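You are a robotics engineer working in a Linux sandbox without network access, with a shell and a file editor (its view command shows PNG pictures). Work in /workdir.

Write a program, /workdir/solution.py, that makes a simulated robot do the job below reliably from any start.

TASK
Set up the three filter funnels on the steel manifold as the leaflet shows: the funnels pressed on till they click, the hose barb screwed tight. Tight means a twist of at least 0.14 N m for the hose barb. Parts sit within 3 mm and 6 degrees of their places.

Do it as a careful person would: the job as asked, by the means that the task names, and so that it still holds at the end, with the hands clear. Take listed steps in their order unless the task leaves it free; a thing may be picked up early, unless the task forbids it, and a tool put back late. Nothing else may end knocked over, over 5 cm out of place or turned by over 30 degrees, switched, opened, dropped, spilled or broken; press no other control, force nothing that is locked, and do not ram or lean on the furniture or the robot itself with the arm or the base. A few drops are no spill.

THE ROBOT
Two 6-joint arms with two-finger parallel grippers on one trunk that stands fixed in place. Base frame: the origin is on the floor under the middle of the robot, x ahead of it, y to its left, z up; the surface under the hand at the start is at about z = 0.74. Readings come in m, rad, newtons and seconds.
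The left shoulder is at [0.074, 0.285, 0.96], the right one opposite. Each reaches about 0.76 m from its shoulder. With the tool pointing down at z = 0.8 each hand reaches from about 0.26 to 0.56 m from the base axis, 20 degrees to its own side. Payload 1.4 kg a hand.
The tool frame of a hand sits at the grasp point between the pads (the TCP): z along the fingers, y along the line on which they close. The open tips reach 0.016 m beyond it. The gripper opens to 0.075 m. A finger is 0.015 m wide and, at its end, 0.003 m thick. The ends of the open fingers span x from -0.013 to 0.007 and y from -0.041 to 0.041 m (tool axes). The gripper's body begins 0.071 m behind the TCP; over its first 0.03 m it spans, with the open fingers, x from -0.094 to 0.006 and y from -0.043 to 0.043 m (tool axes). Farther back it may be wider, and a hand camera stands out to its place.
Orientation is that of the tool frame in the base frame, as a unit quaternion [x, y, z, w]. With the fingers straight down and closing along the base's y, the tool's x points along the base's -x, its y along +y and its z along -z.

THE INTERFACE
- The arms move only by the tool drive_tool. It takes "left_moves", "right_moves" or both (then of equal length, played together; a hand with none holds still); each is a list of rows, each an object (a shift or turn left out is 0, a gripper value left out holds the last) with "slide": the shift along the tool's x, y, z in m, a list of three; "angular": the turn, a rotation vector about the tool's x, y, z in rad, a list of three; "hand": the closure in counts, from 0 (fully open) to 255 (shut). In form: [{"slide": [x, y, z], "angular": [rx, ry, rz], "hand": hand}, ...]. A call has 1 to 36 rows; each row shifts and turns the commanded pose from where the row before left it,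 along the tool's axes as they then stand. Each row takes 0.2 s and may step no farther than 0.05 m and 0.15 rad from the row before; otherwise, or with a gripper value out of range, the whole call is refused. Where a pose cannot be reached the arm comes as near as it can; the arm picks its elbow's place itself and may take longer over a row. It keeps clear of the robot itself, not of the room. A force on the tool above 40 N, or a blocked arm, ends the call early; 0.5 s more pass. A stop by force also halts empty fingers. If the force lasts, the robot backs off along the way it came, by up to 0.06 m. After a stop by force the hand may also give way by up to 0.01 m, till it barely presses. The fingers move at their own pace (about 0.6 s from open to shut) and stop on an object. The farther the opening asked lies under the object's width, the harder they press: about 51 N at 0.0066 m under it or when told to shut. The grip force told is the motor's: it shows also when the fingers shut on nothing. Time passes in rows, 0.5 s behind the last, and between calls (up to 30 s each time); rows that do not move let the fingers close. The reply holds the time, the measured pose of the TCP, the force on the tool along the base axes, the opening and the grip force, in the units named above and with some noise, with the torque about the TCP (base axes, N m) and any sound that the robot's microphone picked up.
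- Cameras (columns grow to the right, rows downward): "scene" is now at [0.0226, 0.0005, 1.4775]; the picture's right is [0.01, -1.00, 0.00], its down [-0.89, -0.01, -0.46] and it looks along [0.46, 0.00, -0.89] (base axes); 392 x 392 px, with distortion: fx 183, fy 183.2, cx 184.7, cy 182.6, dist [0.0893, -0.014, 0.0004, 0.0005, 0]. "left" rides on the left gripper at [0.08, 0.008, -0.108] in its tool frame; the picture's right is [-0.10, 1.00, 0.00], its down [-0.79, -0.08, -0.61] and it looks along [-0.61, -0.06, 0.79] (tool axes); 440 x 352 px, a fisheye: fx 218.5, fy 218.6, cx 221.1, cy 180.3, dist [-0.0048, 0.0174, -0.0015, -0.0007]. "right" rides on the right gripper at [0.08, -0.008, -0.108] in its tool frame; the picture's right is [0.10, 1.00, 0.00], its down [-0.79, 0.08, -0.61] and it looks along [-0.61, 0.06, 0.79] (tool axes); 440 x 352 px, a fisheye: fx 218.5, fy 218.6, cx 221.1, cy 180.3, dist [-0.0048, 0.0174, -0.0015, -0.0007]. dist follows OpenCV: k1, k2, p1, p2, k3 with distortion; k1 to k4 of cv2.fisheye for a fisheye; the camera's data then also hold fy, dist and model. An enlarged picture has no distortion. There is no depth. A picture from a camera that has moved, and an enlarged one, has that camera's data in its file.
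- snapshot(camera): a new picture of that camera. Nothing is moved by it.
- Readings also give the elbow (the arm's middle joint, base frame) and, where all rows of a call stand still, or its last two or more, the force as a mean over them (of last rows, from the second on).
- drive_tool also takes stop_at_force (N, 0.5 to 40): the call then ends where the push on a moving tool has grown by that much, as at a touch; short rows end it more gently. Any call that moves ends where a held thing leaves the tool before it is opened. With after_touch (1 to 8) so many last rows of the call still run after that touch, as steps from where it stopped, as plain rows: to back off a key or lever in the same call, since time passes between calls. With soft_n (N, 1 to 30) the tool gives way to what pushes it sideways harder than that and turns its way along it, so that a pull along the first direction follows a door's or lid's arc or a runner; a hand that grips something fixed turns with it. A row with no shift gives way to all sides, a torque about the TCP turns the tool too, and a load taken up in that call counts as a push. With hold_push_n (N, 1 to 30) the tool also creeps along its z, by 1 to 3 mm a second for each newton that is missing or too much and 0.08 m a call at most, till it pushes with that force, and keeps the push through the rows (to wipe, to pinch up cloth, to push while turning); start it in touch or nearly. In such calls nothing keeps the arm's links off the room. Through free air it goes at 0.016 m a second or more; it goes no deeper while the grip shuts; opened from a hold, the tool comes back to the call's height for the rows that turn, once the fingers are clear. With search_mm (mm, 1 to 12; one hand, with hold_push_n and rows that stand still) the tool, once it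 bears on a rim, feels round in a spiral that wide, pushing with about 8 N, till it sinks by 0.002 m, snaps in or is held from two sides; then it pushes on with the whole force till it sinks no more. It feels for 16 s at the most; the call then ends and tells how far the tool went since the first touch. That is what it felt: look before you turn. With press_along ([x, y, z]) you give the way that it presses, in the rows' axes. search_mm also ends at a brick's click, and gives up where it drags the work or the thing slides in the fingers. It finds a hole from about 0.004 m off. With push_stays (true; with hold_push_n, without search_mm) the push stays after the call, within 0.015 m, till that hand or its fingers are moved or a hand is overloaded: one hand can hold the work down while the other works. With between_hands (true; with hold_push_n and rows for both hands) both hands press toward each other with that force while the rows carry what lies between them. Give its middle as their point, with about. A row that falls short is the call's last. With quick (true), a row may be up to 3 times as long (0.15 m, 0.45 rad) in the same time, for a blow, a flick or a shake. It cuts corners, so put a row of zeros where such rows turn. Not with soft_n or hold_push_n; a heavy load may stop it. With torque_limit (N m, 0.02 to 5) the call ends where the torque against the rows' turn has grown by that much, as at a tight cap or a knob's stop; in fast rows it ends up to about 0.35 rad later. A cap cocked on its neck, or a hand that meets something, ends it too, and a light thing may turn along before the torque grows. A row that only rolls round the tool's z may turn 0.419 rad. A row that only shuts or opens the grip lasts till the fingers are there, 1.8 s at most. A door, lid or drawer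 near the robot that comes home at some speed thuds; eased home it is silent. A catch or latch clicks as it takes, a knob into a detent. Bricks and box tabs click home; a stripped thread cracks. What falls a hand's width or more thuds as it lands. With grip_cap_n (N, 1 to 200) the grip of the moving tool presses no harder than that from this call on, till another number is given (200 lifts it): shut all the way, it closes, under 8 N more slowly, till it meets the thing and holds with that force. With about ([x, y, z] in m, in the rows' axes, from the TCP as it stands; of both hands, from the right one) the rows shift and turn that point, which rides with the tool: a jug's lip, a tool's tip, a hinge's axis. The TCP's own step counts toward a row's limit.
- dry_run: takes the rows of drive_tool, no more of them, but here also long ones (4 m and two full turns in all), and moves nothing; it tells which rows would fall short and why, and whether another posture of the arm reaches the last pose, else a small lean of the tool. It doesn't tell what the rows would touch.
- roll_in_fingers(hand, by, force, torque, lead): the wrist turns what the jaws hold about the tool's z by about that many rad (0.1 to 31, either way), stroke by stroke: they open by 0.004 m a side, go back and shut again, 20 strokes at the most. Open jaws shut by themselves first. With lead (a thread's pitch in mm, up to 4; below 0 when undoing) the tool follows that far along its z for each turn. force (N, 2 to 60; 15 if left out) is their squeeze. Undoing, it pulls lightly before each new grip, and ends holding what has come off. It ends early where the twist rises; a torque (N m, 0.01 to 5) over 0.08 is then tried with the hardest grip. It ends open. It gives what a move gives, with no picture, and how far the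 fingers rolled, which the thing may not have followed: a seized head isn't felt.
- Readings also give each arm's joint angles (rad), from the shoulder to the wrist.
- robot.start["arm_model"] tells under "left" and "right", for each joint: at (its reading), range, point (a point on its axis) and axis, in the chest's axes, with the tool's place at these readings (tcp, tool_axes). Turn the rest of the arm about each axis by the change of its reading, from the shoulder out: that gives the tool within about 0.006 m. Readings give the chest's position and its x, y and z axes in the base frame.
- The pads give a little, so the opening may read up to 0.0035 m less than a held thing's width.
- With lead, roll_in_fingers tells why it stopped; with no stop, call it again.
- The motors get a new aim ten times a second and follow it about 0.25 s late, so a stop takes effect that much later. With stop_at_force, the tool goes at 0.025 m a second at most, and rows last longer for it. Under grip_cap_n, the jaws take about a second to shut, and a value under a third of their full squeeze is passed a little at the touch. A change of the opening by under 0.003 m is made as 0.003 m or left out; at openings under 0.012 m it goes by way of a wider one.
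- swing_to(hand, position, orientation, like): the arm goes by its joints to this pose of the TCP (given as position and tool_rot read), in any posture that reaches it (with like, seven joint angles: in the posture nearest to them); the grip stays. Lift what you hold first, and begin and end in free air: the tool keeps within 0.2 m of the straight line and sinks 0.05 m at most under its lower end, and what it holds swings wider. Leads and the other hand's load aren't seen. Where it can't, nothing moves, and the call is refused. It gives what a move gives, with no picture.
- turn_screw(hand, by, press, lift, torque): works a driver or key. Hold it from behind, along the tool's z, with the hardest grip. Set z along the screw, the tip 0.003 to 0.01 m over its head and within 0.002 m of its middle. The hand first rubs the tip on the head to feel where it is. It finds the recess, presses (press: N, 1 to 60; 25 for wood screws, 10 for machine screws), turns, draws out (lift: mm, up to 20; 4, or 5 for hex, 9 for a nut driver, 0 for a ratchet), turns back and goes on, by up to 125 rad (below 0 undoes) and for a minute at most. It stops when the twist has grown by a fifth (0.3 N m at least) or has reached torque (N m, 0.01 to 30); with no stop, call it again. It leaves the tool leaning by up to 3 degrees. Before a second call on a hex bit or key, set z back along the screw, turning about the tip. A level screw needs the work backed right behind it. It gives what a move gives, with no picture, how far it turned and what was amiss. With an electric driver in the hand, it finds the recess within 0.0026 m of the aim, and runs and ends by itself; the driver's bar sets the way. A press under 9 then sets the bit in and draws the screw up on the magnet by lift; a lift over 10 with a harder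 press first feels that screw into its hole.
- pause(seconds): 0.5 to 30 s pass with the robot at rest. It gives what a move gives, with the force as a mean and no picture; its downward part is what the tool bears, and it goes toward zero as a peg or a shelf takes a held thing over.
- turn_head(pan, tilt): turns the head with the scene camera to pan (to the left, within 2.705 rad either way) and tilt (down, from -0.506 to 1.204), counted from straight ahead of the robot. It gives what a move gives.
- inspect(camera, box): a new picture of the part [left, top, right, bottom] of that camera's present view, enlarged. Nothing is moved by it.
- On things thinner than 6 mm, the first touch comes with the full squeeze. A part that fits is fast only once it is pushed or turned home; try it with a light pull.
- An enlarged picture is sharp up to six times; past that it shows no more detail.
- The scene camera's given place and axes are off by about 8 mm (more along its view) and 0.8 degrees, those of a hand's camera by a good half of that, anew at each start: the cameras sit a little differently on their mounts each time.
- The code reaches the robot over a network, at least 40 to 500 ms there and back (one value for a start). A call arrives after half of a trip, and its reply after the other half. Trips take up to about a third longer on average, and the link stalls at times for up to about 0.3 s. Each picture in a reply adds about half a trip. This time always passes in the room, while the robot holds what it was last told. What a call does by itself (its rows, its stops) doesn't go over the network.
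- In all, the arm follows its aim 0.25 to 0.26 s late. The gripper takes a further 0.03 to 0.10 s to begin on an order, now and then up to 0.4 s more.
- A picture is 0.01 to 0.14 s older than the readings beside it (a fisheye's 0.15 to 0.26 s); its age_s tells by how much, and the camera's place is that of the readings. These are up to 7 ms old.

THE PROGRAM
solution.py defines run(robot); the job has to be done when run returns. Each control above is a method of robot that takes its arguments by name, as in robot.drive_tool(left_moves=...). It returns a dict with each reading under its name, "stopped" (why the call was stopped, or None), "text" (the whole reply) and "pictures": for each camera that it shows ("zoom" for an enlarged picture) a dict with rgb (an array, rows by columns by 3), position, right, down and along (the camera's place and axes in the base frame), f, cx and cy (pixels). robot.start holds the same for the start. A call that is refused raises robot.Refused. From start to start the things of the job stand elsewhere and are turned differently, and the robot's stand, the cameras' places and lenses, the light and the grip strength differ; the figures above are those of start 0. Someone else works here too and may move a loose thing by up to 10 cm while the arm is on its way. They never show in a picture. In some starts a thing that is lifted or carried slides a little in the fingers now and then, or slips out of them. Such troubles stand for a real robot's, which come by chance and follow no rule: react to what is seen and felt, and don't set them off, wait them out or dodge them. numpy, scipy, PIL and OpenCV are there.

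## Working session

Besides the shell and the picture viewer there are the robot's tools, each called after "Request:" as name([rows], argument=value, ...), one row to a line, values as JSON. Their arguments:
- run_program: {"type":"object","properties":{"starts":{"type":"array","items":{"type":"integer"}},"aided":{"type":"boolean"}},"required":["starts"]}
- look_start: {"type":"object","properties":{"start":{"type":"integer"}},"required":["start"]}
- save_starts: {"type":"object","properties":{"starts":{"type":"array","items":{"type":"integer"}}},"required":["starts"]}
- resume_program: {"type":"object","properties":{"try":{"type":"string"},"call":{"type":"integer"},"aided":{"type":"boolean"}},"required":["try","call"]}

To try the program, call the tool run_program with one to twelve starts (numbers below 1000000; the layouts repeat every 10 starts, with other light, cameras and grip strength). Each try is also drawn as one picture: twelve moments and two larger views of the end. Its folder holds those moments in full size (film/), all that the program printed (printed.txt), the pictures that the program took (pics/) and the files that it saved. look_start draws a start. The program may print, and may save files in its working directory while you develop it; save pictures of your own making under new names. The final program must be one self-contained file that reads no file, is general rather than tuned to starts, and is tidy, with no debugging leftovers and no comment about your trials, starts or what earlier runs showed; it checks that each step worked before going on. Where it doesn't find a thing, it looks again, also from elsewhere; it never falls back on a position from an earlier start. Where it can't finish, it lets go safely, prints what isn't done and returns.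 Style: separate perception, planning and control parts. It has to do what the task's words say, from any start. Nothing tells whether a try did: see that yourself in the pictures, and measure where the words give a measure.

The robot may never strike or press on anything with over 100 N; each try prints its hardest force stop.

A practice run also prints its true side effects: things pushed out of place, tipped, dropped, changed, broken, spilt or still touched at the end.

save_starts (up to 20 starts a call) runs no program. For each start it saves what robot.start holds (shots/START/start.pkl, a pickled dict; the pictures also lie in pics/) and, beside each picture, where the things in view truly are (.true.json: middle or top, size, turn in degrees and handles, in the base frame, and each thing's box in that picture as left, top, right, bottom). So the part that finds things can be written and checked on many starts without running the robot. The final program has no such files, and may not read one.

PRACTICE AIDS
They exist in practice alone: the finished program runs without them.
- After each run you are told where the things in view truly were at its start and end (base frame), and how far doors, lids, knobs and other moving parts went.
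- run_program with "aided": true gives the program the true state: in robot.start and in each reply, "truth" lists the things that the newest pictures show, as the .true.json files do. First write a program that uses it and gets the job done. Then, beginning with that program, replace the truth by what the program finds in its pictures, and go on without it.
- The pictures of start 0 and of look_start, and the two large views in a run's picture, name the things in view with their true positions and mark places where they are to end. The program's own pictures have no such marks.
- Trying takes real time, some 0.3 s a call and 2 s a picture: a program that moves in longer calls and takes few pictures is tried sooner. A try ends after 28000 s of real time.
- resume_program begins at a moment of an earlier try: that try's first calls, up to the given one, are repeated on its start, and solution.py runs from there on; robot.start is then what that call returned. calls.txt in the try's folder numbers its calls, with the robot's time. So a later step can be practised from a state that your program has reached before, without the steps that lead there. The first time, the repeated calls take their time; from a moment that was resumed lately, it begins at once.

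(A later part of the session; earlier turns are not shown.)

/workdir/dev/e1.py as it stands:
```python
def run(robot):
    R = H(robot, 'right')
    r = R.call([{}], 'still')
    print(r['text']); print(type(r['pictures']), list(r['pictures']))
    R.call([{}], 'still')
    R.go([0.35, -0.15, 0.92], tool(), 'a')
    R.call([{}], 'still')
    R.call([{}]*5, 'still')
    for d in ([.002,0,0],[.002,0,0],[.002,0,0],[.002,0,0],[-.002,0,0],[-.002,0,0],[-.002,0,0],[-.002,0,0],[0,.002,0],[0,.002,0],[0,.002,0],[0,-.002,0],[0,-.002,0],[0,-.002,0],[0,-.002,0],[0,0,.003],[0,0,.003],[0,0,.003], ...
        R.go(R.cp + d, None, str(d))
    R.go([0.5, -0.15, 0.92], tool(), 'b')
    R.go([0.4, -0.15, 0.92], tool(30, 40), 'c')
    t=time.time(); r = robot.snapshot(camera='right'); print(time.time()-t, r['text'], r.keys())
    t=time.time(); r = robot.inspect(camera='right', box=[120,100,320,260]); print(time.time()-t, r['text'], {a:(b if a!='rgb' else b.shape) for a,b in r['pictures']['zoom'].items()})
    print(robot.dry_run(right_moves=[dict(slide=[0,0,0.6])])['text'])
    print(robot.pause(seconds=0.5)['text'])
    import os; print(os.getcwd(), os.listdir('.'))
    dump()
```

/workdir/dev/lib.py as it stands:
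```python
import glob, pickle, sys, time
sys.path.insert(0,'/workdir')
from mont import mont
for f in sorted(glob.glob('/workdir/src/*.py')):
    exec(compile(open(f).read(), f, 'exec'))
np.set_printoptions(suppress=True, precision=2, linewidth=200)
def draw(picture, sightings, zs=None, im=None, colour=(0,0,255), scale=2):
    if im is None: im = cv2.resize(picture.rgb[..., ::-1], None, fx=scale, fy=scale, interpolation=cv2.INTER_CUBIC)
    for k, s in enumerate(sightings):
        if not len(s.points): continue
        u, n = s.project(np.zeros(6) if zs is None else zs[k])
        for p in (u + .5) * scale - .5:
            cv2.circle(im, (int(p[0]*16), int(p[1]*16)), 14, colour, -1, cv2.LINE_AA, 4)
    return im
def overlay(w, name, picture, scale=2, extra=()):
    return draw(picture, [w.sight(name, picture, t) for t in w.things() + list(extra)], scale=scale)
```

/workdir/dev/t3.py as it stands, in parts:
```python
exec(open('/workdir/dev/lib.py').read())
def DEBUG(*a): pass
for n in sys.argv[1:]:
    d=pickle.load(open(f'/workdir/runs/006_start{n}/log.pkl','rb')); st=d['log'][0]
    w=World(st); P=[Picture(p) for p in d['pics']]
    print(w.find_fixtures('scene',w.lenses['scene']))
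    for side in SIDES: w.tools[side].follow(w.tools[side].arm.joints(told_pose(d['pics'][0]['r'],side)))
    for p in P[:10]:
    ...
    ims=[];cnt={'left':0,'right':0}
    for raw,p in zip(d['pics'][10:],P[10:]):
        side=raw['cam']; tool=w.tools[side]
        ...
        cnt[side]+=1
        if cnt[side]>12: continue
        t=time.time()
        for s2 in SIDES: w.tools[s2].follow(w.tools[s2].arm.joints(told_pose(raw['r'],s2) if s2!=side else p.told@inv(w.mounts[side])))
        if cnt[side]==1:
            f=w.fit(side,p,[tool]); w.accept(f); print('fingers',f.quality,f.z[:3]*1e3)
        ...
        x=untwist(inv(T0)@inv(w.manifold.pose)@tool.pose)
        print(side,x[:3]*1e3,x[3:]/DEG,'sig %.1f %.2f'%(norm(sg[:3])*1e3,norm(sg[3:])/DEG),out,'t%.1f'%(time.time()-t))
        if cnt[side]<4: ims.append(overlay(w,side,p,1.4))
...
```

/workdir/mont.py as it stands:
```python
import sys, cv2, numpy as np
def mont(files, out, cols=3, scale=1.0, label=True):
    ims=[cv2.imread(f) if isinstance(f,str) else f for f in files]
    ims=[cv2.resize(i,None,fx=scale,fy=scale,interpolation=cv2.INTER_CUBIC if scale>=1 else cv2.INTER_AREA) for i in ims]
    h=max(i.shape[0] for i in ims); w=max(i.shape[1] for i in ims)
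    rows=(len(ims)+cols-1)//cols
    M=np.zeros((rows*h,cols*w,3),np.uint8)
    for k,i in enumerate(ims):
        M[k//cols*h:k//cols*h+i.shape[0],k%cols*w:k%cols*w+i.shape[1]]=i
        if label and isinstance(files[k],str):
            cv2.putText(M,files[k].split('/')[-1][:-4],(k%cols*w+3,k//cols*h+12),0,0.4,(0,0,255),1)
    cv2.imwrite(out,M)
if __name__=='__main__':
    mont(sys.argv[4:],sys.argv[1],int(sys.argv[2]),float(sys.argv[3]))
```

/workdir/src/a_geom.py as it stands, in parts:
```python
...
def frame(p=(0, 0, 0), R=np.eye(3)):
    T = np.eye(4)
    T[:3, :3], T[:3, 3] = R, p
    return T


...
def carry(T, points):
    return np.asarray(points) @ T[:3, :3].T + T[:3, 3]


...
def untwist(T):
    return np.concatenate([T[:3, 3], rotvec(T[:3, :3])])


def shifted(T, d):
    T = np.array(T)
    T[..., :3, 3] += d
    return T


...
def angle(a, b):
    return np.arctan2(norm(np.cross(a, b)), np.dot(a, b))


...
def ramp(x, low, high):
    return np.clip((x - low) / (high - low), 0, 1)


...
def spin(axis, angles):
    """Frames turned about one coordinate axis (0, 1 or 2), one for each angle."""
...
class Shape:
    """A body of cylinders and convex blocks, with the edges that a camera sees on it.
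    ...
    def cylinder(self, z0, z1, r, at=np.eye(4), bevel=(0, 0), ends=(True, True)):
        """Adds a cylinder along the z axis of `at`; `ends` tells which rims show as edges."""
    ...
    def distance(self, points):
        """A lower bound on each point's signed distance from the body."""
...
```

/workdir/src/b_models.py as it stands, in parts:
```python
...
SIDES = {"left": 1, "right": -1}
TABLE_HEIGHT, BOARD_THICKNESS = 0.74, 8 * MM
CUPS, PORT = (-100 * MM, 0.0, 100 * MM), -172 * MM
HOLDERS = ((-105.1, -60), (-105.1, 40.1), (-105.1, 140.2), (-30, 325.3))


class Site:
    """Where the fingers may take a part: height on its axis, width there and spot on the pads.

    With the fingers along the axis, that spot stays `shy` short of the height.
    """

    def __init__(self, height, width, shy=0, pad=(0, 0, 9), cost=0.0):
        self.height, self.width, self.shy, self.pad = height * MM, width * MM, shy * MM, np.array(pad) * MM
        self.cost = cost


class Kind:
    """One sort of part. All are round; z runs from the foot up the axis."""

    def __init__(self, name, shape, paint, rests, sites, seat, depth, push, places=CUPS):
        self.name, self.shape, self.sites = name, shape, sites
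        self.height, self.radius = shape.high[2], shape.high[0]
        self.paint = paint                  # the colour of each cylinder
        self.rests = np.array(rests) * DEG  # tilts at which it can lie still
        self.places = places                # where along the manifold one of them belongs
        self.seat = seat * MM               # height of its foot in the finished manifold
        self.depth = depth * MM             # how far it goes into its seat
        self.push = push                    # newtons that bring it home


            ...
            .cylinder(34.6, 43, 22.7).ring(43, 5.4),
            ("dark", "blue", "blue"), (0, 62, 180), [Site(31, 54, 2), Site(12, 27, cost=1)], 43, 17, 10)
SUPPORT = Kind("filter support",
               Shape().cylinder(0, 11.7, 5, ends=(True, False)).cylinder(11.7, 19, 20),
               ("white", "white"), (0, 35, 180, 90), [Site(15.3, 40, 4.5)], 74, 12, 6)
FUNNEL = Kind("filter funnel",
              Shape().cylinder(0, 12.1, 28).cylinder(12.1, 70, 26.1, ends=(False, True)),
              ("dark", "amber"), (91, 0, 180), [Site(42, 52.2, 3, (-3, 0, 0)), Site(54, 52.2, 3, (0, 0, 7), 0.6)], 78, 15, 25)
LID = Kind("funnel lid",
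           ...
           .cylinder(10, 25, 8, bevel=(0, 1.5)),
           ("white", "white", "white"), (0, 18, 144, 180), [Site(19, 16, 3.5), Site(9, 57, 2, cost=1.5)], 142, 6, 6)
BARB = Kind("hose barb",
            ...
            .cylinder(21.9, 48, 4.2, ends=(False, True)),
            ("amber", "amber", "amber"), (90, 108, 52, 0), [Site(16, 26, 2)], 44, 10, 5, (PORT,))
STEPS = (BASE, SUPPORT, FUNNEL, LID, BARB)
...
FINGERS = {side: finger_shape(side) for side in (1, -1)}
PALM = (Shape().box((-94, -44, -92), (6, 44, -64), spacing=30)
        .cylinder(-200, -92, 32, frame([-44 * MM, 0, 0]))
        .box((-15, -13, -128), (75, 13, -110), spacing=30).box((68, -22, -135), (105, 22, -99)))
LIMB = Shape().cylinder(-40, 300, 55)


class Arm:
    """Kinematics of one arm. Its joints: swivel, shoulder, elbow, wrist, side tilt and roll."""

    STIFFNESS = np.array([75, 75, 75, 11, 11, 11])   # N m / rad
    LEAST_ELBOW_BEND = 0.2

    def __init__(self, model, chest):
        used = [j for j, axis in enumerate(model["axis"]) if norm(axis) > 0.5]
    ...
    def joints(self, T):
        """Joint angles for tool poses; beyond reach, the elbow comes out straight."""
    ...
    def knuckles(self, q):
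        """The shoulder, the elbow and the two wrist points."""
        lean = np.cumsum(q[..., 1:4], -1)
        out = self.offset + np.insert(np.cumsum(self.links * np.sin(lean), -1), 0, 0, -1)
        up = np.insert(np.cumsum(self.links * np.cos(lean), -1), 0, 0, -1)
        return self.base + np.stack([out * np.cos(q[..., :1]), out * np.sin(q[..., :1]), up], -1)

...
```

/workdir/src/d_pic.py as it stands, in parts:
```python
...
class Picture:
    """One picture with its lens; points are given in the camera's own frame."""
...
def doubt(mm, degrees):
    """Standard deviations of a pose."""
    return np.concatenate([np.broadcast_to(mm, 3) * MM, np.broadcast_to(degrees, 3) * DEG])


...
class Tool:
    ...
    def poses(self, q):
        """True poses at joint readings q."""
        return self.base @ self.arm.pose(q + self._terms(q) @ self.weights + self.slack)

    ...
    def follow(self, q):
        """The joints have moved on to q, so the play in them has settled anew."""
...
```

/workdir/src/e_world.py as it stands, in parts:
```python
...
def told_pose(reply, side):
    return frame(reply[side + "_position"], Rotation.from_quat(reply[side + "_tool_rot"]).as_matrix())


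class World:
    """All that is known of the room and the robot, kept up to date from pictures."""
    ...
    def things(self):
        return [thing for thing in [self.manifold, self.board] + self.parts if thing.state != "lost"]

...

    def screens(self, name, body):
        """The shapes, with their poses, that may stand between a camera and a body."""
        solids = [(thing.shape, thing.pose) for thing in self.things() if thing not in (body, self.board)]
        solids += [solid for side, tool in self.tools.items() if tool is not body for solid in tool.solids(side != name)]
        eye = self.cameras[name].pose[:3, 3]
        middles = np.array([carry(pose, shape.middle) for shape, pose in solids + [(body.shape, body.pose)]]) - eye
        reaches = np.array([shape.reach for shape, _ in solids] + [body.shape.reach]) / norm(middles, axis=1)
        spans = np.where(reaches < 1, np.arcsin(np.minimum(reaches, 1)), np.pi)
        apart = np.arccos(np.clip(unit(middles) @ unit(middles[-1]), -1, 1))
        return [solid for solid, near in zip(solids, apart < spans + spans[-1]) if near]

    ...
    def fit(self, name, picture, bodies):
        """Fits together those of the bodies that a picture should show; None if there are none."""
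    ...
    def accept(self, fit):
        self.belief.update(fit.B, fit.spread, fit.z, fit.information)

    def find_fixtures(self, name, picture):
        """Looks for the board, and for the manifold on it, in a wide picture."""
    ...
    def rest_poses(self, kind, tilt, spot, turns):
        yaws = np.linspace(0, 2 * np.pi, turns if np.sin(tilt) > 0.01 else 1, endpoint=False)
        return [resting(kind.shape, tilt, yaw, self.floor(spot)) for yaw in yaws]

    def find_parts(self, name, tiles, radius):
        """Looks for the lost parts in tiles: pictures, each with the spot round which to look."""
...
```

```bash
cd /workdir && python3 - <<'EOF'
p='/workdir/dev/t3.py'; s=open(p).read()
s=s.replace("    print(w.find_fixtures('scene',w.lenses['scene']))\n","""    c=[t['centre'] for t in st['truth'] if 'board' in t['name']][0]
    w.board.put(frame([c[0],c[1],.748]),doubt((15,15,.1),(.03,.03,1))); w.manifold.put(frame([c[0]+.053,c[1]+.015,.748]),doubt((15,15,.1),(.03,.03,1))); w.board.state=w.manifold.state='fixed'
    w.accept(w.fit('scene',P[7],[w.manifold,w.board]))
""")
open(p,'w').write(s)
EOF
OMP_NUM_THREADS=1 python3 dev/t3.py 9 4
```

```text
['filter funnel']
fingers 0.9063218429623877 [ 2.67 -1.48 -8.25]
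right [ 4.23 -1.51 -1.95] [0.24 0.84 0.3 ] sig 13.0 4.10  q0.79 s2/78 q0.78 s0/78 t0.2
right [ 1.2  -0.09  0.28] [ 0.05 -0.14 -1.65] sig 3.7 0.88  q0.86 s13/30 q0.86 s1/30 t0.1
right [ 0.04  0.02 -0.37] [0.07 0.08 0.67] sig 3.1 0.70  q0.84 s5/54 q0.84 s0/54 t0.1
right [-0.99  3.23 -1.  ] [-0.58 -0.12 -0.6 ] sig 2.5 0.61  q0.82 s13/60 q0.83 s1/60 t0.2
right [-0.08  0.19 -0.74] [ 0.09 -0.27  0.25] sig 2.0 0.55  q0.83 s3/48 q0.83 s1/48 t0.1
right [-3.09  1.05 -0.48] [ 0.1  -0.53 -0.52] sig 1.7 0.56  q0.77 s19/54 q0.79 s1/48 t0.1
right [ 4.06  1.28 -0.28] [-0.25  0.62  0.26] sig 1.8 0.55  q0.88 s20/48 q0.89 s3/48 t0.1
right [-1.28  1.44  0.24] [-0.31 -0.3  -0.31] sig 1.7 0.51  q0.92 s6/36 q0.91 s0/36 t0.1
right [-2.9   0.05 -0.6 ] [ 0.14 -0.42 -0.39] sig 1.4 0.50  q0.75 s16/66 q0.74 s0/66 t0.2
right [-2.45  0.14 -0.37] [-0.2  -0.29 -0.25] sig 1.6 0.50  q0.84 s12/30 q0.85 s1/30 t0.1
right [-0.92  0.99 -0.34] [-0.28 -0.07  0.53] sig 1.6 0.49  q0.90 s7/30 q0.90 s0/30 t0.1
right [-0.17 -1.17 -0.07] [ 0.25 -0.06  0.51] sig 1.3 0.49  q0.85 s9/48 q0.85 s1/48 t0.1
fingers 0.9358333103457385 [-3.32 -5.37  0.54]
left [-5.78 -1.72 -4.68] [-1.9  -2.39  2.38] sig 12.5 3.89  q0.85 s4/60 q0.85 s2/60 t0.2
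left [-1.87 -7.45  1.23] [ 0.63 -0.4   1.26] sig 5.8 0.93  q0.83 s22/66 q0.84 s2/66 t0.2
left [-2.01 -0.8  -0.58] [ 0.17 -0.21  0.42] sig 3.4 0.82  q0.86 s4/30 q0.87 s1/30 t0.1
left [-0.72  4.59  0.12] [-0.64 -0.33 -1.19] sig 2.0 0.64  q0.84 s38/72 q0.84 s2/72 t0.2
left [-0.36  0.59  3.58] [ 0.26  0.37 -0.41] sig 2.3 0.65  q0.79 s16/66 q0.79 s1/66 t0.2
left [ 1.85 -0.61  0.27] [0.08 0.28 0.18] sig 2.0 0.59  q0.94 s3/12 q0.94 s0/12 t0.1
left [ 0.49 -2.3   1.46] [-0.04  0.13  0.36] sig 1.6 0.55  q0.86 s14/72 q0.85 s2/72 t0.2
left [1.02 0.92 1.14] [-0.28  0.3   0.2 ] sig 1.7 0.52  q0.86 s10/66 q0.86 s1/66 t0.1
left [ 0.44 -3.31  0.66] [ 0.35 -0.05  1.33] sig 1.5 0.53  q0.85 s44/66 q0.85 s5/72 t0.2
left [-2.18 -0.24 -3.89] [ 0.61 -0.33 -0.35] sig 2.0 0.55  q0.93 s21/30 q0.94 s2/30 t0.1
left [-0.43 -0.43  0.11] [-0.1  -0.09  0.1 ] sig 1.4 0.50  q0.85 s3/66 q0.85 s1/66 t0.2
left [ 2.57 -1.25 -0.54] [0.22 0.42 0.25] sig 1.4 0.51  q0.88 s13/36 q0.88 s1/36 t0.1
[-0.17 -0.73  0.61 -2.1  -0.44  2.65 -0.66  0.1  -0.22 -0.47 -0.33 -0.2   2.08  0.14  1.13 -0.33]
[ 0.1   0.23 -0.03  0.58  0.64  0.1   0.06 -0.11 -0.39 -0.26 -0.37 -0.37  1.48  0.5   1.   -0.26]
[]
fingers 0.9375 [-2.27  0.49 -1.83]
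right [-0.06  3.62 -2.83] [ 2.34 -2.13  2.55] sig 12.9 4.15  q0.77 s5/84 q0.78 s1/84 t0.2
right [-0.58 -0.14  1.46] [ 0.47 -0.68 -0.8 ] sig 3.7 0.87  q0.89 s7/42 q0.90 s0/42 t0.1
right [-2.32  1.13  0.95] [ 0.04 -0.38 -0.01] sig 3.0 0.70  q0.85 s3/66 q0.85 s0/66 t0.1
right [-0.89  0.01 -1.88] [-0.08 -0.26  0.14] sig 2.5 0.60  q0.85 s4/48 q0.85 s0/48 t0.1
right [ 0.3   0.55 -0.02] [-0.13 -0.08  0.72] sig 2.0 0.55  q0.83 s9/54 q0.83 s1/54 t0.1
right [-1.91 -0.67  0.03] [ 0.29 -0.31 -0.35] sig 1.7 0.57  q0.76 s7/84 q0.76 s0/78 t0.2
right [ 0.82  0.53 -0.61] [-0.24 -0.15 -0.12] sig 1.9 0.55  q0.87 s5/48 q0.87 s1/42 t0.1
right [-1.49  0.89 -0.22] [-0.3  -0.36 -0.2 ] sig 1.7 0.51  q0.88 s7/48 q0.88 s1/48 t0.1
right [-0.06  0.51  0.32] [-0.06  0.04 -0.07] sig 1.4 0.50  q0.71 s1/60 q0.71 s0/60 t0.2
right [-2.12 -0.25 -0.24] [-0.13 -0.18 -0.2 ] sig 1.6 0.50  q0.90 s8/36 q0.90 s1/36 t0.1
right [ 0.95  2.17 -0.31] [-0.38  0.18  0.15] sig 1.6 0.49  q0.94 s7/24 q0.93 s0/24 t0.1
right [ 0.14 -0.06  0.02] [-0.   -0.01  0.08] sig 1.4 0.49  q0.86 s1/60 q0.87 s0/60 t0.1
fingers 0.9125 [ 3.26  2.05 -0.07]
left [-4.76 -5.02 -5.1 ] [-0.94 -3.24 -1.31] sig 15.8 4.04  q0.79 s3/54 q0.80 s1/54 t0.2
left [-2.21  0.13  0.38] [ 0.16 -0.55  0.85] sig 5.3 0.93  q0.83 s7/60 q0.82 s0/60 t0.2
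left [-1.57 -0.36 -1.55] [ 0.07 -0.22  0.3 ] sig 3.2 0.81  q0.91 s3/36 q0.90 s0/36 t0.1
left [0.9  3.03 0.43] [-0.34  0.05 -0.11] sig 1.9 0.63  q0.84 s8/84 q0.84 s1/84 t0.2
left [ 0.29 -0.03  1.55] [ 0.04  0.18 -0.05] sig 2.3 0.63  q0.83 s2/54 q0.82 s0/54 t0.2
left [ 0.99  1.5  -0.01] [-0.22  0.22  0.3 ] sig 2.0 0.58  q0.97 s2/6 q0.97 s0/6 t0.1
left [ 0.02 -0.59 -0.44] [ 0.09 -0.05  0.32] sig 1.5 0.54  q0.84 s3/66 q0.84 s0/66 t0.2
left [1.51 0.26 1.5 ] [-0.21  0.38  0.09] sig 1.6 0.51  q0.88 s12/48 q0.88 s1/48 t0.1
left [-0.06 -1.35  0.19] [ 0.21 -0.03  0.43] sig 1.5 0.52  q0.85 s7/72 q0.85 s1/66 t0.2
left [-2.01 -1.53 -1.87] [ 0.46 -0.27 -0.14] sig 2.0 0.54  q0.93 s9/24 q0.93 s0/24 t0.1
left [-1.28 -0.65  0.46] [-0.08 -0.2  -0.03] sig 1.4 0.49  q0.85 s8/66 q0.85 s2/66 t0.2
left [ 1.92 -0.68 -0.15] [0.03 0.19 0.27] sig 1.4 0.50  q0.90 s6/30 q0.90 s1/30 t0.1
[ 0.01 -0.03  0.49 -3.72  0.61 -0.96 -0.22 -0.16 -0.11 -0.18 -0.12 -0.23  1.62  0.4   0.67 -0.27]
[-0.14 -0.24  0.01 -2.77  0.15  1.69 -0.01  0.22 -0.1  -0.02 -0.27 -0.15  1.04  0.34  1.04 -0.18]
```

```bash
cd /workdir && cat dev/m5.py | head -60
```

```text
exec(open('dev/m2.py').read())
G=pickle.load(open('tmp/G.pkl','rb'))
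keys=list(S); idx={}; n=len(keys)
def block(k,m):
    global n
    if k not in idx: idx[k]=np.arange(n,n+m); n+=m
    return idx[k]
TH={g['run']:list(g['th']) for g in G}; F={}
for i,g in enumerate(G):
    block(('c',i),6); block(('f',g['run'][-1],g['cam']),3); F[(g['run'][-1],g['cam'])]=np.zeros(3)
    for k in range(len(g['th'])): block(('t',g['run'],k),6)
sd=np.zeros(n); sd[:len(keys)]=2
for k,v in idx.items():
    if k[0]=='c': sd[v]=[.01]*3+[.05]*3
    if k[0]=='f': sd[v]=[float(sys.argv[1]),1e-6,1e-6]
    if k[0]=='t':
        nm=TH[k[1]][k[2]][0]
        sd[v]=[.002]*3+[.03]*3 if nm in('filter funnel','hose barb') else [.0003,.0003,.00002,1e-4,1e-4,1e-4]
tot=np.zeros(n)
for reach,s in ((10,5),(8,4),(6,3),(5,2),(4,1.3),(3,1),(3,.7),(3,.7)):
    SH=shapes(S); SHp=[shapes({**S,k:S[k]+1e-3}) for k in keys]
    dep={nm:[j for j in range(len(keys)) if (lambda a,b:a.shape!=b.shape or np.abs(a-b).max()>0)(SH[nm].edges(np.ones(3),.00213)[0],SHp[j][nm].edges(np.ones(3),.00213)[0])] for nm in SH}
    H=np.diag(sd**-2.); b=-H@tot; ws=[]
    for i,g in enumerate(G):
        th=TH[g['run']]; C=g['C']; fk=(g['run'][-1],g['cam']); gw=[]
        for p in g['P']:
            pic=Picture(p); pic.f=pic.f*(1+F[fk][0]); sp=max(0.7,s*min(1,pic.f[0]/600))
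            for v in visible(pic,C,th,SH):
                nm,T=th[v['k']]; o,w=pic.edge_peaks(v['u'],v['n'],reach); w=w*np.exp(-.5*(o/sp)**2); j=w.argmax(1); r=np.arange(len(j)); w,o=w[r,j],o[r,j]
                J=jac(pic,v['Xc'],v['n']); gr=J[:,:3]@(inv(C)@T)[:3,:3]; Js=np.zeros((len(J),len(dep[nm])))
                for c,j in enumerate(dep[nm]):
                    X2=sample(SHp[j][nm],T,C,pic,v['step'])[0]
                    if len(X2)==len(v['ok']): Js[:,c]=((X2[v['ok']]-v['X'])*gr).sum(1)/1e-3
                A=np.c_[-J,gr,np.cross(v['X'],gr),Js,((v['u']-pic.centre)*v['n']).sum(1),v['n']*pic.f[0]]
                I=np.r_[idx['c',i],idx['t',g['run'],v['k']],dep[nm],idx[('f',)+fk]].astype(int)
                H[np.ix_(I,I)]+=A.T@(A*w[:,None])*0.2/sp**2; b[I]+=A.T@(w*o)*0.2/sp**2; gw.append(w)
        g['s']=(np.concatenate(gw)>.15).mean(); ws.append(g['s'])
    x=np.linalg.solve(H,b)*1.2; tot+=x
    for j,k in enumerate(keys): S[k]+=x[j]
    for k,v in idx.items():
        if k[0]=='c': G[k[1]]['C']=G[k[1]]['C']@twist(x[v]); G[k[1]]['H']=H[np.ix_(v,v)]
        if k[0]=='f': F[k[1:]]+=x[v]
        if k[0]=='t': nm,T=TH[k[1]][k[2]]; TH[k[1]][k[2]]=(nm,T@twist(x[v]))
    print(reach,np.mean(ws),flush=True)
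print({k:round(float(v),2) for k,v in S.items()}); print({k:round(v[0],4) for k,v in F.items()})
for g in G: g['th']=TH[g['run']]; g['F']=F[(g['run'][-1],g['cam'])]
json.dump(S,open('dev/S.json','w')); pickle.dump(G,open('tmp/G2.pkl','wb'))
ims=[]; SH=shapes(S)
for g in G:
    for i,p in zip(g['g'],g['P']):
        if g['run'][2]=='5' and i in (7,9,0,11,15,17,18,20,14,22,25,6):
            pic=Picture(p); pic.f=pic.f*(1+g['F'][0]); ims.append(draw(pic,g['C'],g['th'],SH,1))
mont(ims,'tmp/a.png',4)
```

```bash
cd /workdir && python3 - <<'EOF'
p='/workdir/dev/t3.py'; s=open(p).read()
s=s.replace("if cnt[side]>12: continue","").replace("    ims=[];","    ims=[];X=[];")
s=s.replace("for raw,p in zip(d['pics'][10:],P[10:]):","for raw,p,pz in zip(d['pics'][10:],P[10:],P[11:]):")
s=s.replace("        t=time.time()\n","        t=time.time()\n        if os.environ.get('Z') and cnt[side]>1: p=pz\n")
s=s.replace("        print(side,x[:3]","        if cnt[side]>6: X.append(x)\n        if os.environ.get('V'): print(side,x[:3]")
s=s.replace("    mont(ims","    print('rms',np.sqrt(np.mean(np.square(X),0))/doubt(1,1))\n    mont(ims")
s="import os\n"+s.replace("def DEBUG(*a): pass","def DEBUG(*a): pass\nexec(os.environ.get('X',''))")
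open(p,'w').write(s)
EOF
export OMP_NUM_THREADS=1; python3 dev/t3.py 9 4 3 | grep rms & Z=1 python3 dev/t3.py 9 4 3 | grep rms | sed 's/^/Z /'; wait
```

```text
Z rms [0.86 0.53 0.47 0.13 0.17 0.14]
Z rms [0.71 0.43 0.29 0.08 0.15 0.11]
Z rms [1.05 0.6  0.54 0.12 0.21 0.12]
rms [1.63 1.67 0.87 0.32 0.29 0.6 ]
rms [0.93 0.89 0.49 0.2  0.15 0.22]
rms [0.88 0.81 0.46 0.16 0.15 0.13]
```

```bash
cd /workdir && python3 - <<'EOF'
p='/workdir/src/b_models.py'; s=open(p).read()
a=s.index("class Site:"); b=s.index("class Kind:")
s=s[:a]+'''class Grip:
    """A way to hold a round part: across it at some height, with the fingers pitched against its axis.

    `pad` is the spot on the pads that meets the part; the fingertips keep between the heights `span`.
    """

    def __init__(self, pitch, height, width, pad, span=(-99, 99), cost=0.0):
        self.pitch, self.width, self.cost = pitch * DEG, width * MM, cost
        turn = spin(1, np.pi + self.pitch)
        tips = height + (np.array([(6.3, 0, 15.6), (-5, 0, 15.6)]) - pad) @ turn[:3, 2]
        height += max(span[0] - tips.min(), 0) if abs(pitch) < 90 else min(span[1] - tips.max(), 0)
        self.local = shifted(turn, (pad - height * turn[:3, 2]) * MM)   # the part's pose in the tool frame


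def grips(pitches, *args, **options):
    return [Grip(pitch, *args, **options) for pitch in pitches]


'''+s[b:]
s=s.replace("rests, sites, seat","rests, holds, seat").replace("self.name, self.shape, self.sites = name, shape, sites","self.name, self.shape, self.grips = name, shape, holds")
s=s.replace("[Site(31, 54, 2), Site(12, 27, cost=1)]","grips(range(-50, 76, 5), 31, 54, (0, 0, 7))")
s=s.replace("[Site(15.3, 40, 4.5)]","grips(range(-35, 66, 5), 15.3, 40, (0, 0, 9), (12, 17))")
s=s.replace("[Site(42, 52.2, 3, (-3, 0, 0)), Site(54, 52.2, 3, (0, 0, 7), 0.6)]","grips(range(-120, 121, 6), 42, 52.2, (-3, 0, 0)) + grips(range(-96, 97, 6), 54, 52.2, (0, 0, 7), cost=0.6)")
s=s.replace("[Site(19, 16, 3.5), Site(9, 57, 2, cost=1.5)]","grips(range(-25, 66, 5), 19, 16, (0, 0, 9), (13, 99))")
s=s.replace("[Site(16, 26, 2)]","grips(range(-120, 121, 6), 16, 26, (0, 0, 9))")
open(p,'w').write(s)
EOF
cat > src/f_plan.py <<'EOF'


# ----------------------------------------------------------------------------
# Planning
# ----------------------------------------------------------------------------
class Stuck(Exception):
    """A step can't be done as things stand."""


class Planner:
    """Chooses grips, resting places and paths from what the world knows."""

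    TURNS = spin(2, np.arange(0, 360, 7.5) * DEG)
    GAPES = ((18 * MM, 0.0), (7 * MM, 1.0))   # how much wider than a part the fingers open, and its cost
    RESTAGING_COST = 2.5

    def __init__(self, world):
        self.world = world

    def freedom(self, side, q, width, part=None, carried=None, margin=MM):
        """For each posture, the least clearance of the hand as a multiple of what it needs.

        `part` is no obstacle; with `carried`, its pose in the tool frame, it moves along.
        """
        world, tool = self.world, self.world.tools[side]
        solids = [(shape, end * width / 2 * EY) for end, shape in FINGERS.items()] + [(PALM, np.zeros(3))]
        skin = np.vstack([shape.skin + at for shape, at in solids]
                         + ([] if carried is None else [carry(carried, part.shape.skin)]))

        def need(points):
            return margin + 0.045 * np.hypot(points[..., 0], points[..., 2] - 10 * MM)

        T = tool.poses(q)
        points, needs = skin @ T[:, :3, :3].transpose(0, 2, 1) + T[:, None, :3, 3], need(skin)
        gaps = np.minimum(points[..., 2] - TABLE_HEIGHT, world.leaflet_distance(points))
        wrists, free = tool.arm.knuckles(q)[:, 2:], np.full(len(q), 9.0)
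        for thing in world.things():
            if thing is part:
                continue
            back, hull = inv(thing.pose), carry(thing.pose, thing.shape.skin)
            give = 2 * MM if thing.state == "loose" else 0
            near = points[..., 2] < hull[:, 2].max() + 0.03
            near[near] = ((points[near] > hull.min(0) - 0.03) & (points[near] < hull.max(0) + 0.03)).all(-1)
            gaps[near] = np.minimum(gaps[near], thing.shape.distance(carry(back, points[near])) + give)
            wrist_gaps = thing.shape.distance(carry(back, wrists.reshape(-1, 3))).reshape(-1, 2).min(1)
            free = np.minimum(free, (wrist_gaps - 0.05) / (margin + 0.01))
            close = near.any(1)
            if close.any() and thing is not world.board:
                inside = (hull - T[close, None, :3, 3]) @ T[close, :3, :3]
                pokes = np.full(inside.shape[:2], 1.0)
                for shape, at in solids:
                    near = ((inside > shape.low + at - 0.02) & (inside < shape.high + at + 0.02)).all(-1)
                    pokes[near] = np.minimum(pokes[near], shape.distance(inside[near] - at) + give)
                free[close] = np.minimum(free[close], (pokes / need(inside)).min(1))
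        return np.minimum(free, (gaps / needs).min(1))

    def strain(self, side, q):
        """The cost of postures: high near the joints' limits, and endless beyond them."""
        room = self.world.tools[side].arm.room(q)
        cost = 2 * ramp(-room, -0.3, 0) ** 2 + 0.3 * q[..., 4] ** 2 + 0.1 * q[..., 5] ** 2 + ramp(-q[..., 2], -1, 0) ** 2
        return np.where((room > 0.04) & (abs(q[..., 4]) < 1.15) & (abs(q[..., 0]) < 1.5), cost, np.inf)

    def holds(self, side, part, pose, locals_, width, rough=False):
        """For each pose in the tool frame: cost, tool pose and opening of the best way to hold a part at a pose."""
        tool = self.world.tools[side]
        T = pose @ self.TURNS @ np.linalg.inv(locals_)[:, None]
        q = tool.joints(T)
        costs = self.strain(side, q)
        lowest = (T[..., 2, :3] @ hand_corners(width).T).min(-1) + T[..., 2, 3]
        costs[lowest < TABLE_HEIGHT] = np.inf
        openings, extra = np.zeros(costs.shape), np.full(costs.shape, 0.0 if rough else np.inf)
        for gape, price in () if rough else self.GAPES:
            todo, opening = costs + price < (costs + extra).min(1, keepdims=True), min(width + gape, FULL_OPENING)
            if todo.any():
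                free = self.freedom(side, q[todo], opening, part)
                cost = np.where(free > 1, price + 2 * ramp(-free, -3.5, -1) ** 2, np.inf)
                openings[todo] = np.where(cost < extra[todo], opening, openings[todo])
                extra[todo] = np.minimum(cost, extra[todo])
        best = np.arange(len(T)), (costs + extra).argmin(1)
        return (costs + extra)[best], T[best], openings[best]

    def options(self, part, pose, wanted=None, rough=False):
        """The cost of each grip on a part at a pose, with a row for each hand."""
        grips_ = np.array(part.kind.grips)
        widths = np.array([grip.width for grip in grips_])
        costs = np.full((len(SIDES), len(grips_)), np.inf)
        for (row, side), width in itertools.product(enumerate(SIDES), set(widths)):
            some = (widths == width) & (True if wanted is None else wanted[row])
            if some.any():
                costs[row, some] = self.holds(side, part, pose, [g.local for g in grips_[some]], width, rough)[0]
        return costs + [grip.cost / 2 for grip in grips_]

    def stages(self, part):
        """Poses on free spots of the board in which a part can be put down, each with a cost."""
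        world, kind = self.world, part.kind
        edge = world.board.shape.high - part.shape.reach - 0.01
        grid = carry(world.board.pose, [(x, y, 0) for x in np.arange(-edge[0], edge[0], 0.02)
                                        for y in np.arange(-edge[1], edge[1], 0.02)])
        others = [carry(t.pose, t.shape.skin) for t in world.things() if t not in (part, world.board)]
        others = np.vstack(others + [carry(world.board.pose, world.board.shape.skin[world.board.shape.skin[:, 2] > MM])])
        room = norm(grid[:, None, :2] - others[:, :2], axis=-1).min(1) - part.shape.reach
        costs = np.where(room > 0.008, ramp(-room, -0.05, 0) ** 2 + abs(grid[:, 1]), np.inf)
        stages = []
        for _ in range(10):
            spot, cost = grid[costs.argmin()], costs.min()
            costs[norm(grid - spot, axis=1) < 0.06] = np.inf
            for tilt in kind.stands if cost < np.inf else ():
                stages += [(cost, pose) for pose in world.rest_poses(kind, tilt, spot, 8)]
        return stages

    def route(self, parts, seat):
        """Picks the part to bring to a seat: (part, hand, grip, the pose to take it to first)."""
        grips_ = parts[0].kind.grips
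        goal = self.options(parts[0], seat) + [0.4 * ((grip.pitch / DEG - 15) / 40) ** 2 for grip in grips_]
        starts = {part: self.options(part, part.pose) for part in parts}
        plans = [((start + goal).min(), part, start + goal, seat) for part, start in starts.items()]
        for part, start in sorted(starts.items(), key=lambda item: item[1].min()):
            if self.RESTAGING_COST + start.min() + goal.min() >= min(plan[0] for plan in plans):
                break
            wanted, hopes = np.isfinite(start) | np.isfinite(goal), []
            for cost, pose in self.stages(part):
                stage = self.options(part, pose, wanted, rough=True)
                hopes.append((cost + (start + stage).min() + (stage + goal).min(), cost, pose))
            for tried, (hope, cost, pose) in enumerate(sorted(hopes, key=lambda hope: hope[0])[:30]):
                if self.RESTAGING_COST + hope + 0.3 * tried < min(plan[0] for plan in plans):
                    stage = self.options(part, pose, wanted)
                    total = self.RESTAGING_COST + cost + (start + stage).min() + (stage + goal).min()
                    plans.append((total, part, start + stage, pose))
        total, part, costs, target = min(plans, key=lambda plan: plan[0])
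        if total == np.inf:
            raise Stuck(f"no way was found to bring a {part.kind.name} to its place")
        row, column = np.unravel_index(costs.argmin(), costs.shape)
        self.total = total
        return part, list(SIDES)[row], grips_[column], target

    def path(self, side, goal, width, part=None):
        """Postures that lead the hand, and the part in it, freely from where it is to a goal posture."""
        tool, best = self.world.tools[side], (-np.inf, None)
        carried = None if part is None else part.local
        ends = tool.poses(np.array([tool.q, goal]))
        enough = min(1, 0.95 * self.freedom(side, np.array([tool.q, goal]), width, part, carried, 0.014).min())
        for height in TABLE_HEIGHT + np.array([0, 0.1, 0.14, 0.18, 0.22, 0.27, 0.33]):
            lifted = [tool.joints(shifted(T, max(height - T[2, 3], 0) * UP)) for T in ends]
            corners = [tool.q, *np.clip(lifted, *(tool.arm.limits + (0.03, -0.03)).T), goal]
            way = np.vstack([np.linspace(a, b, 2 + int(abs(b - a).max() / 0.04)) for a, b in zip(corners, corners[1:])])
            free = self.freedom(side, way, width, part, carried, 0.014).min()
            if free >= enough:
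                return corners[1:]
            best = max(best, (free, corners[1:]), key=lambda way: way[0])
        if best[0] < min(0.15, enough - 0.1):
            raise Stuck(f"the {side} hand has no free path")
        return best[1]
EOF
python3 - <<'EOF'
p='/workdir/src/b_models.py'; s=open(p).read()
s=s.replace("rests, holds, seat","rests, stands, holds, seat")
s=s.replace("        self.places = places ","        self.stands = self.rests[:stands]   # those in which the robot may put it down\n        self.places = places ")
s=s.replace("(0, 62, 180), ","(0, 62, 180), 1, ").replace("(0, 35, 180, 90), ","(0, 35, 180, 90), 1, ").replace("(91, 0, 180), ","(91, 0, 180), 2, ").replace("(0, 18, 144, 180), ","(0, 18, 144, 180), 1, ").replace("(90, 108, 52, 0), ","(90, 108, 52, 0), 1, ")
s=s.replace('''LIMB = Shape().cylinder(-40, 300, 55)
''','''LIMB = Shape().cylinder(-40, 300, 55)
FULL_OPENING = 75 * MM


def hand_corners(width):
    """The points of the hand that come nearest to a table."""
    half = width / MM / 2
    corners = np.array([(6.3, half + 3, 15.6), (-5, half + 3, 15.6), (-92, half + 23, -50), (105, 22, -99)])
    return np.vstack([corners, corners * (1, -1, 1)]) * MM
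''')
open(p,'w').write(s)
p='/workdir/src/e_world.py'; s=open(p).read()
s=s.replace('''    def screens(self, name, body):''','''    def leaflet_distance(self, points):
        """How far points are from the room that the leaflet takes up behind the board."""
        return LEAFLET - (points - self.board.pose[:3, 3]) @ self.board.pose[:3, 0]

    def screens(self, name, body):''')
open(p,'w').write(s)
p='/workdir/src/b_models.py'; s=open(p).read()
s=s.replace("HOLDERS = (","LEAFLET = 0.2   # from the board's middle to the leaflet's foot\nHOLDERS = (")
open(p,'w').write(s)
EOF
cat >> dev/lib.py <<'EOF'
def DEBUG(*a): pass
def surveyed(n):
    d=pickle.load(open(f'/workdir/runs/007_start{n}/log.pkl','rb')); st=d['log'][0]
    w=World(st); P=[Picture(p) for p in d['pics']]
    for side,sg in SIDES.items():
        w.tools[side].follow(w.tools[side].arm.joints(frame([0.16,0.56*sg,0.97])@spin(2,69*sg*DEG)@spin(1,np.pi)))
    w.find_fixtures('scene',P[6])
    spots=[carry(w.board.pose,[x,y,0]) for x in (-0.11,0.1) for y in (-0.45,-0.23,-0.01,0.21,0.43)]
    for p in P[7:]:
        f=w.fit('scene',p,[w.manifold,w.board])
        if f: w.accept(f)
    w.find_parts('scene',list(zip(P[7:],spots)),0.125)
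    return w
EOF
cat > dev/t4.py <<'EOF'
exec(open('/workdir/dev/lib.py').read())
for n in sys.argv[1:]:
    w=surveyed(n); pl=Planner(w); out=''; t0=time.time()
    for kind in STEPS:
        out+='\n   '+kind.name[-7:]+': '
        parts=[p for p in w.parts if p.kind is kind]
        mid=np.mean([p.middle for p in parts],0)
        for y in sorted(kind.places,key=lambda y:-norm(carry(w.manifold.pose,y*EY)-mid)):
            seat=w.manifold.pose@frame([0,y,kind.seat])
            for k in range(3):
                try: part,side,grip,target=pl.route([p for p in parts if p.state=='loose'],seat)
                except Stuck as e:
                    out+='STUCK '; part=[p for p in parts if p.state=='loose'][0]; target=seat
                else: out+='%s%d(%.1f)%s'%(side[0],round(grip.pitch/DEG),pl.total,'  ' if target is seat else '>%d>'%round(angle(target[:3,2],UP)/DEG))
                part.put(target,doubt(1,1))
                if target is seat: part.state='seated'; break
    print(n,'t%.0f'%(time.time()-t0),out.replace('\n  ',' |'),flush=True)
EOF
export OMP_NUM_THREADS=1; python3 dev/t4.py 0 1 2 3 4 > tmp/o1 2>&1 & python3 dev/t4.py 5 6 7 8 9 > tmp/o2 2>&1; wait; cat tmp/o1 tmp/o2
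```

```text
0 t6  | er base: l35(0.1)  r25(0.0)  r15(0.0)   | support: r15(0.0)  l20(0.0)  l15(0.0)   |  funnel: r66(0.7)  r60(0.7)  r-48(2.0)   | nel lid: l30(0.1)  l20(0.0)  l20(0.0)   | se barb: l-48(2.5)  
1 t8  | er base: r25(0.1)  r15(0.0)  r15(0.0)   | support: l15(0.0)  r20(0.0)  r5(0.0)   |  funnel: r30(0.1)  r60(0.9)  r72(1.0)   | nel lid: r25(0.1)  l30(0.1)  l20(0.0)   | se barb: l66(5.4)  
2 t8  | er base: r25(0.1)  r15(0.0)  r15(0.0)   | support: l20(0.0)  r15(0.0)  r20(0.0)   |  funnel: r84(1.4)  r-42(2.9)  r-54(1.6)   | nel lid: r40(0.4)  l35(0.1)  STUCK  | se barb: l-96(4.4)>90>r60(1.6)  
3 t7  | er base: l35(0.1)  r25(0.0)  r15(0.0)   | support: l15(0.0)  r20(0.0)  l15(0.0)   |  funnel: r78(1.1)  r78(1.3)  r-60(2.3)   | nel lid: l35(0.1)  l20(0.0)  l15(0.0)   | se barb: l60(2.6)  
4 t7  | er base: l30(0.1)  r20(0.0)  r45(0.2)   | support: l15(0.0)  r15(0.0)  r25(0.0)   |  funnel: r54(0.8)  r60(0.5)  r-48(1.6)   | nel lid: l40(0.2)  l25(0.0)  l15(0.0)   | se barb: l66(4.3)  
5 t6  | er base: l25(0.0)  r45(0.3)  r35(0.1)   | support: r35(0.1)  l25(0.1)  l50(0.3)   |  funnel: r66(0.7)  r78(1.3)  r120(3.7)>91>r66(0.8)   | nel lid: l45(0.3)  l40(0.2)  STUCK  | se barb: l-96(7.9)>90>r-48(1.9)  
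6 t7  | er base: l35(0.1)  r30(0.1)  r20(0.0)   | support: r25(0.0)  l20(0.0)  l30(0.1)   |  funnel: r84(1.4)  r72(0.8)  r120(3.6)>91>r60(0.6)   | nel lid: r25(0.1)  l35(0.1)  l25(0.0)   | se barb: l66(4.0)  
7 t5  | er base: l40(0.2)  r45(0.3)  r45(0.5)   | support: r35(0.2)  l45(0.3)  l35(0.3)   |  funnel: r72(1.1)  r78(1.2)  r-54(2.5)   | nel lid: r35(0.4)  l45(0.7)  l40(0.3)   | se barb: l-54(4.8)>90>r60(1.1)  
8 t9  | er base: r30(0.1)  r20(0.0)  r-5(0.7)   | support: l25(0.0)  r20(0.0)  r20(0.0)   |  funnel: r54(0.4)  r84(3.2)  r-54(1.8)   | nel lid: r20(0.0)  l35(0.1)  l25(0.0)   | se barb: l114(3.9)>90>r60(0.8)  
9 t8  | er base: r25(0.0)  r15(0.0)  r40(0.9)   | support: r25(0.0)  r15(0.0)  l25(0.2)   |  funnel: r54(0.6)  r60(0.9)  r-54(1.6)   | nel lid: r15(0.0)  r30(0.1)  l30(0.1)   | se barb: l66(4.8)  
```

```bash
cd /workdir && cat > src/g_ctrl.py <<'EOF'


# ----------------------------------------------------------------------------
# Control
# ----------------------------------------------------------------------------
class Hand:
    """Drives one arm. Its joints stick, so the aim has to lead each by the width of its friction."""

    ROWS, ROW_SHIFT, ROW_TURN = 36, 0.045, 0.14

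    def __init__(self, robot, world, side):
        self.robot, self.world, self.side = robot, world, side
        self.tool = world.tools[side]
        self.arm, self.aim = self.tool.arm, self.tool.q
        self.friction = np.array([3, 6, 8, 7, 9, 8]) * 1e-3
        self.part, self.reply = None, robot.start

    def drive(self, aims, rest=0, opening=None, **options):
        """Sends joint aims, one a row, and then rests for some rows. Tells whether all rows ran."""
        aims = np.vstack([self.aim, *aims])
        poses = self.arm.pose(aims)
        steps = [untwist(inv(a) @ b) for a, b in zip(poses, poses[1:])] + [np.zeros(6)] * rest
        rows = [{"slide": step[:3].tolist(), "angular": step[3:].tolist()} for step in steps]
        if opening is not None:
            rows[0]["hand"] = int(round(255 * (1 - min(opening / FULL_OPENING, 1))))
        for first in range(0, len(rows), self.ROWS):
            self.reply = self.robot.drive_tool(**{self.side + "_moves": rows[first:first + self.ROWS]}, **options)
            if self.reply["stopped"]:
                break
        self.tool.follow(self.arm.joints(told_pose(self.reply, self.side)))
        self.tool.width = self.reply[self.side + "_width"]
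        self.aim = self.tool.q if self.reply["stopped"] else aims[-1]
        return not self.reply["stopped"]

    def glide(self, start, end, pace=1.0):
        """Aims from one posture to another that begin and end gently."""
        poses = self.arm.pose(np.linspace(start, end, 9))
        steps = np.array([untwist(inv(a) @ b) for a, b in zip(poses, poses[1:])])
        rows = 8 * max(norm(steps[:, :3], axis=1).max() / self.ROW_SHIFT, norm(steps[:, 3:], axis=1).max() / self.ROW_TURN)
        shares = np.cumsum([0.5] + [1] * int(rows / pace + 0.2) + [0.4])
        return list(start + np.outer(shares / shares[-1], end - start))

    def move(self, corners, pace=1.0, rest=1, **options):
        """Goes through postures in free air."""
        aims, q, lead = [self.aim], self.tool.q, self.aim - self.tool.q
        for corner in corners:
            if abs(corner - q).max() > 1e-4:
                lead = np.where(abs(corner - q) > 4e-4, np.sign(corner - q) * self.friction, 0.8 * lead)
                aims, q = aims + self.glide(aims[-1], corner + lead, pace), corner
        done = self.drive(aims[1:], rest, **options)
        self.aim = self.tool.q + lead * done
        if not done:
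            raise Stuck(f"the {self.side} arm was stopped: {self.reply['stopped']}")
EOF
cat > build.py <<'EOF'
import glob, sys
text = "".join(open(f).read() for f in sorted(glob.glob('/workdir/src/*.py')))
for f in sys.argv[1:]: text += "\n\n" + open('/workdir/dev/%s.py' % f).read()
open('/workdir/solution.py', 'w').write(text)
compile(text, 'solution.py', 'exec')
EOF
cat > dev/e6.py <<'EOF'
def run(robot):
    np.set_printoptions(suppress=True, precision=1, linewidth=200, floatmode='fixed')
    w=World(robot.start); h=Hand(robot,w,'right'); arm=h.arm
    rng=np.random.default_rng(0)
    for p,pitch in (([0.42,-0.15,0.88],20),([0.6,-0.1,0.88],45)):
        T=frame(p)@spin(2,.3)@spin(1,np.pi-pitch*DEG)
        seq=[(0,0,0),(0,0,0),(0,0,-20),(0,0,0),(0,0,-5),(2,0,0),(1,0,0),(-1,0,0),(-1,0,0),(0,2,0),(0,1,0),(0,-1,0),(0,-1,0),(0,0,-5),(0,0,-5),(0,0,10),(0,0,-10),(0,0,0)]
        for d in seq:
            T=shifted(T,np.array(d)*MM); q=arm.joints(T); q0=h.tool.q
            h.move([q],pace=1 if not any(d) else 0.3,rest=1)
            p1=arm.pose(h.tool.q)[:3,3]
            h.tool.follow(arm.joints(Picture(robot.snapshot(camera='right')['pictures']['right']).told@inv(w.mounts['right']))) if 0 else h.drive([],3)
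            print('%-12s'%(d,),'want',(q-q0)*1e3,'res',(h.tool.q-q)*1e3,'mm',(p1-T[:3,3])*1e3,(arm.pose(h.tool.q)-T)[:3,3]*1e3)
EOF
python3 build.py e6
```

```text
(no output)
```

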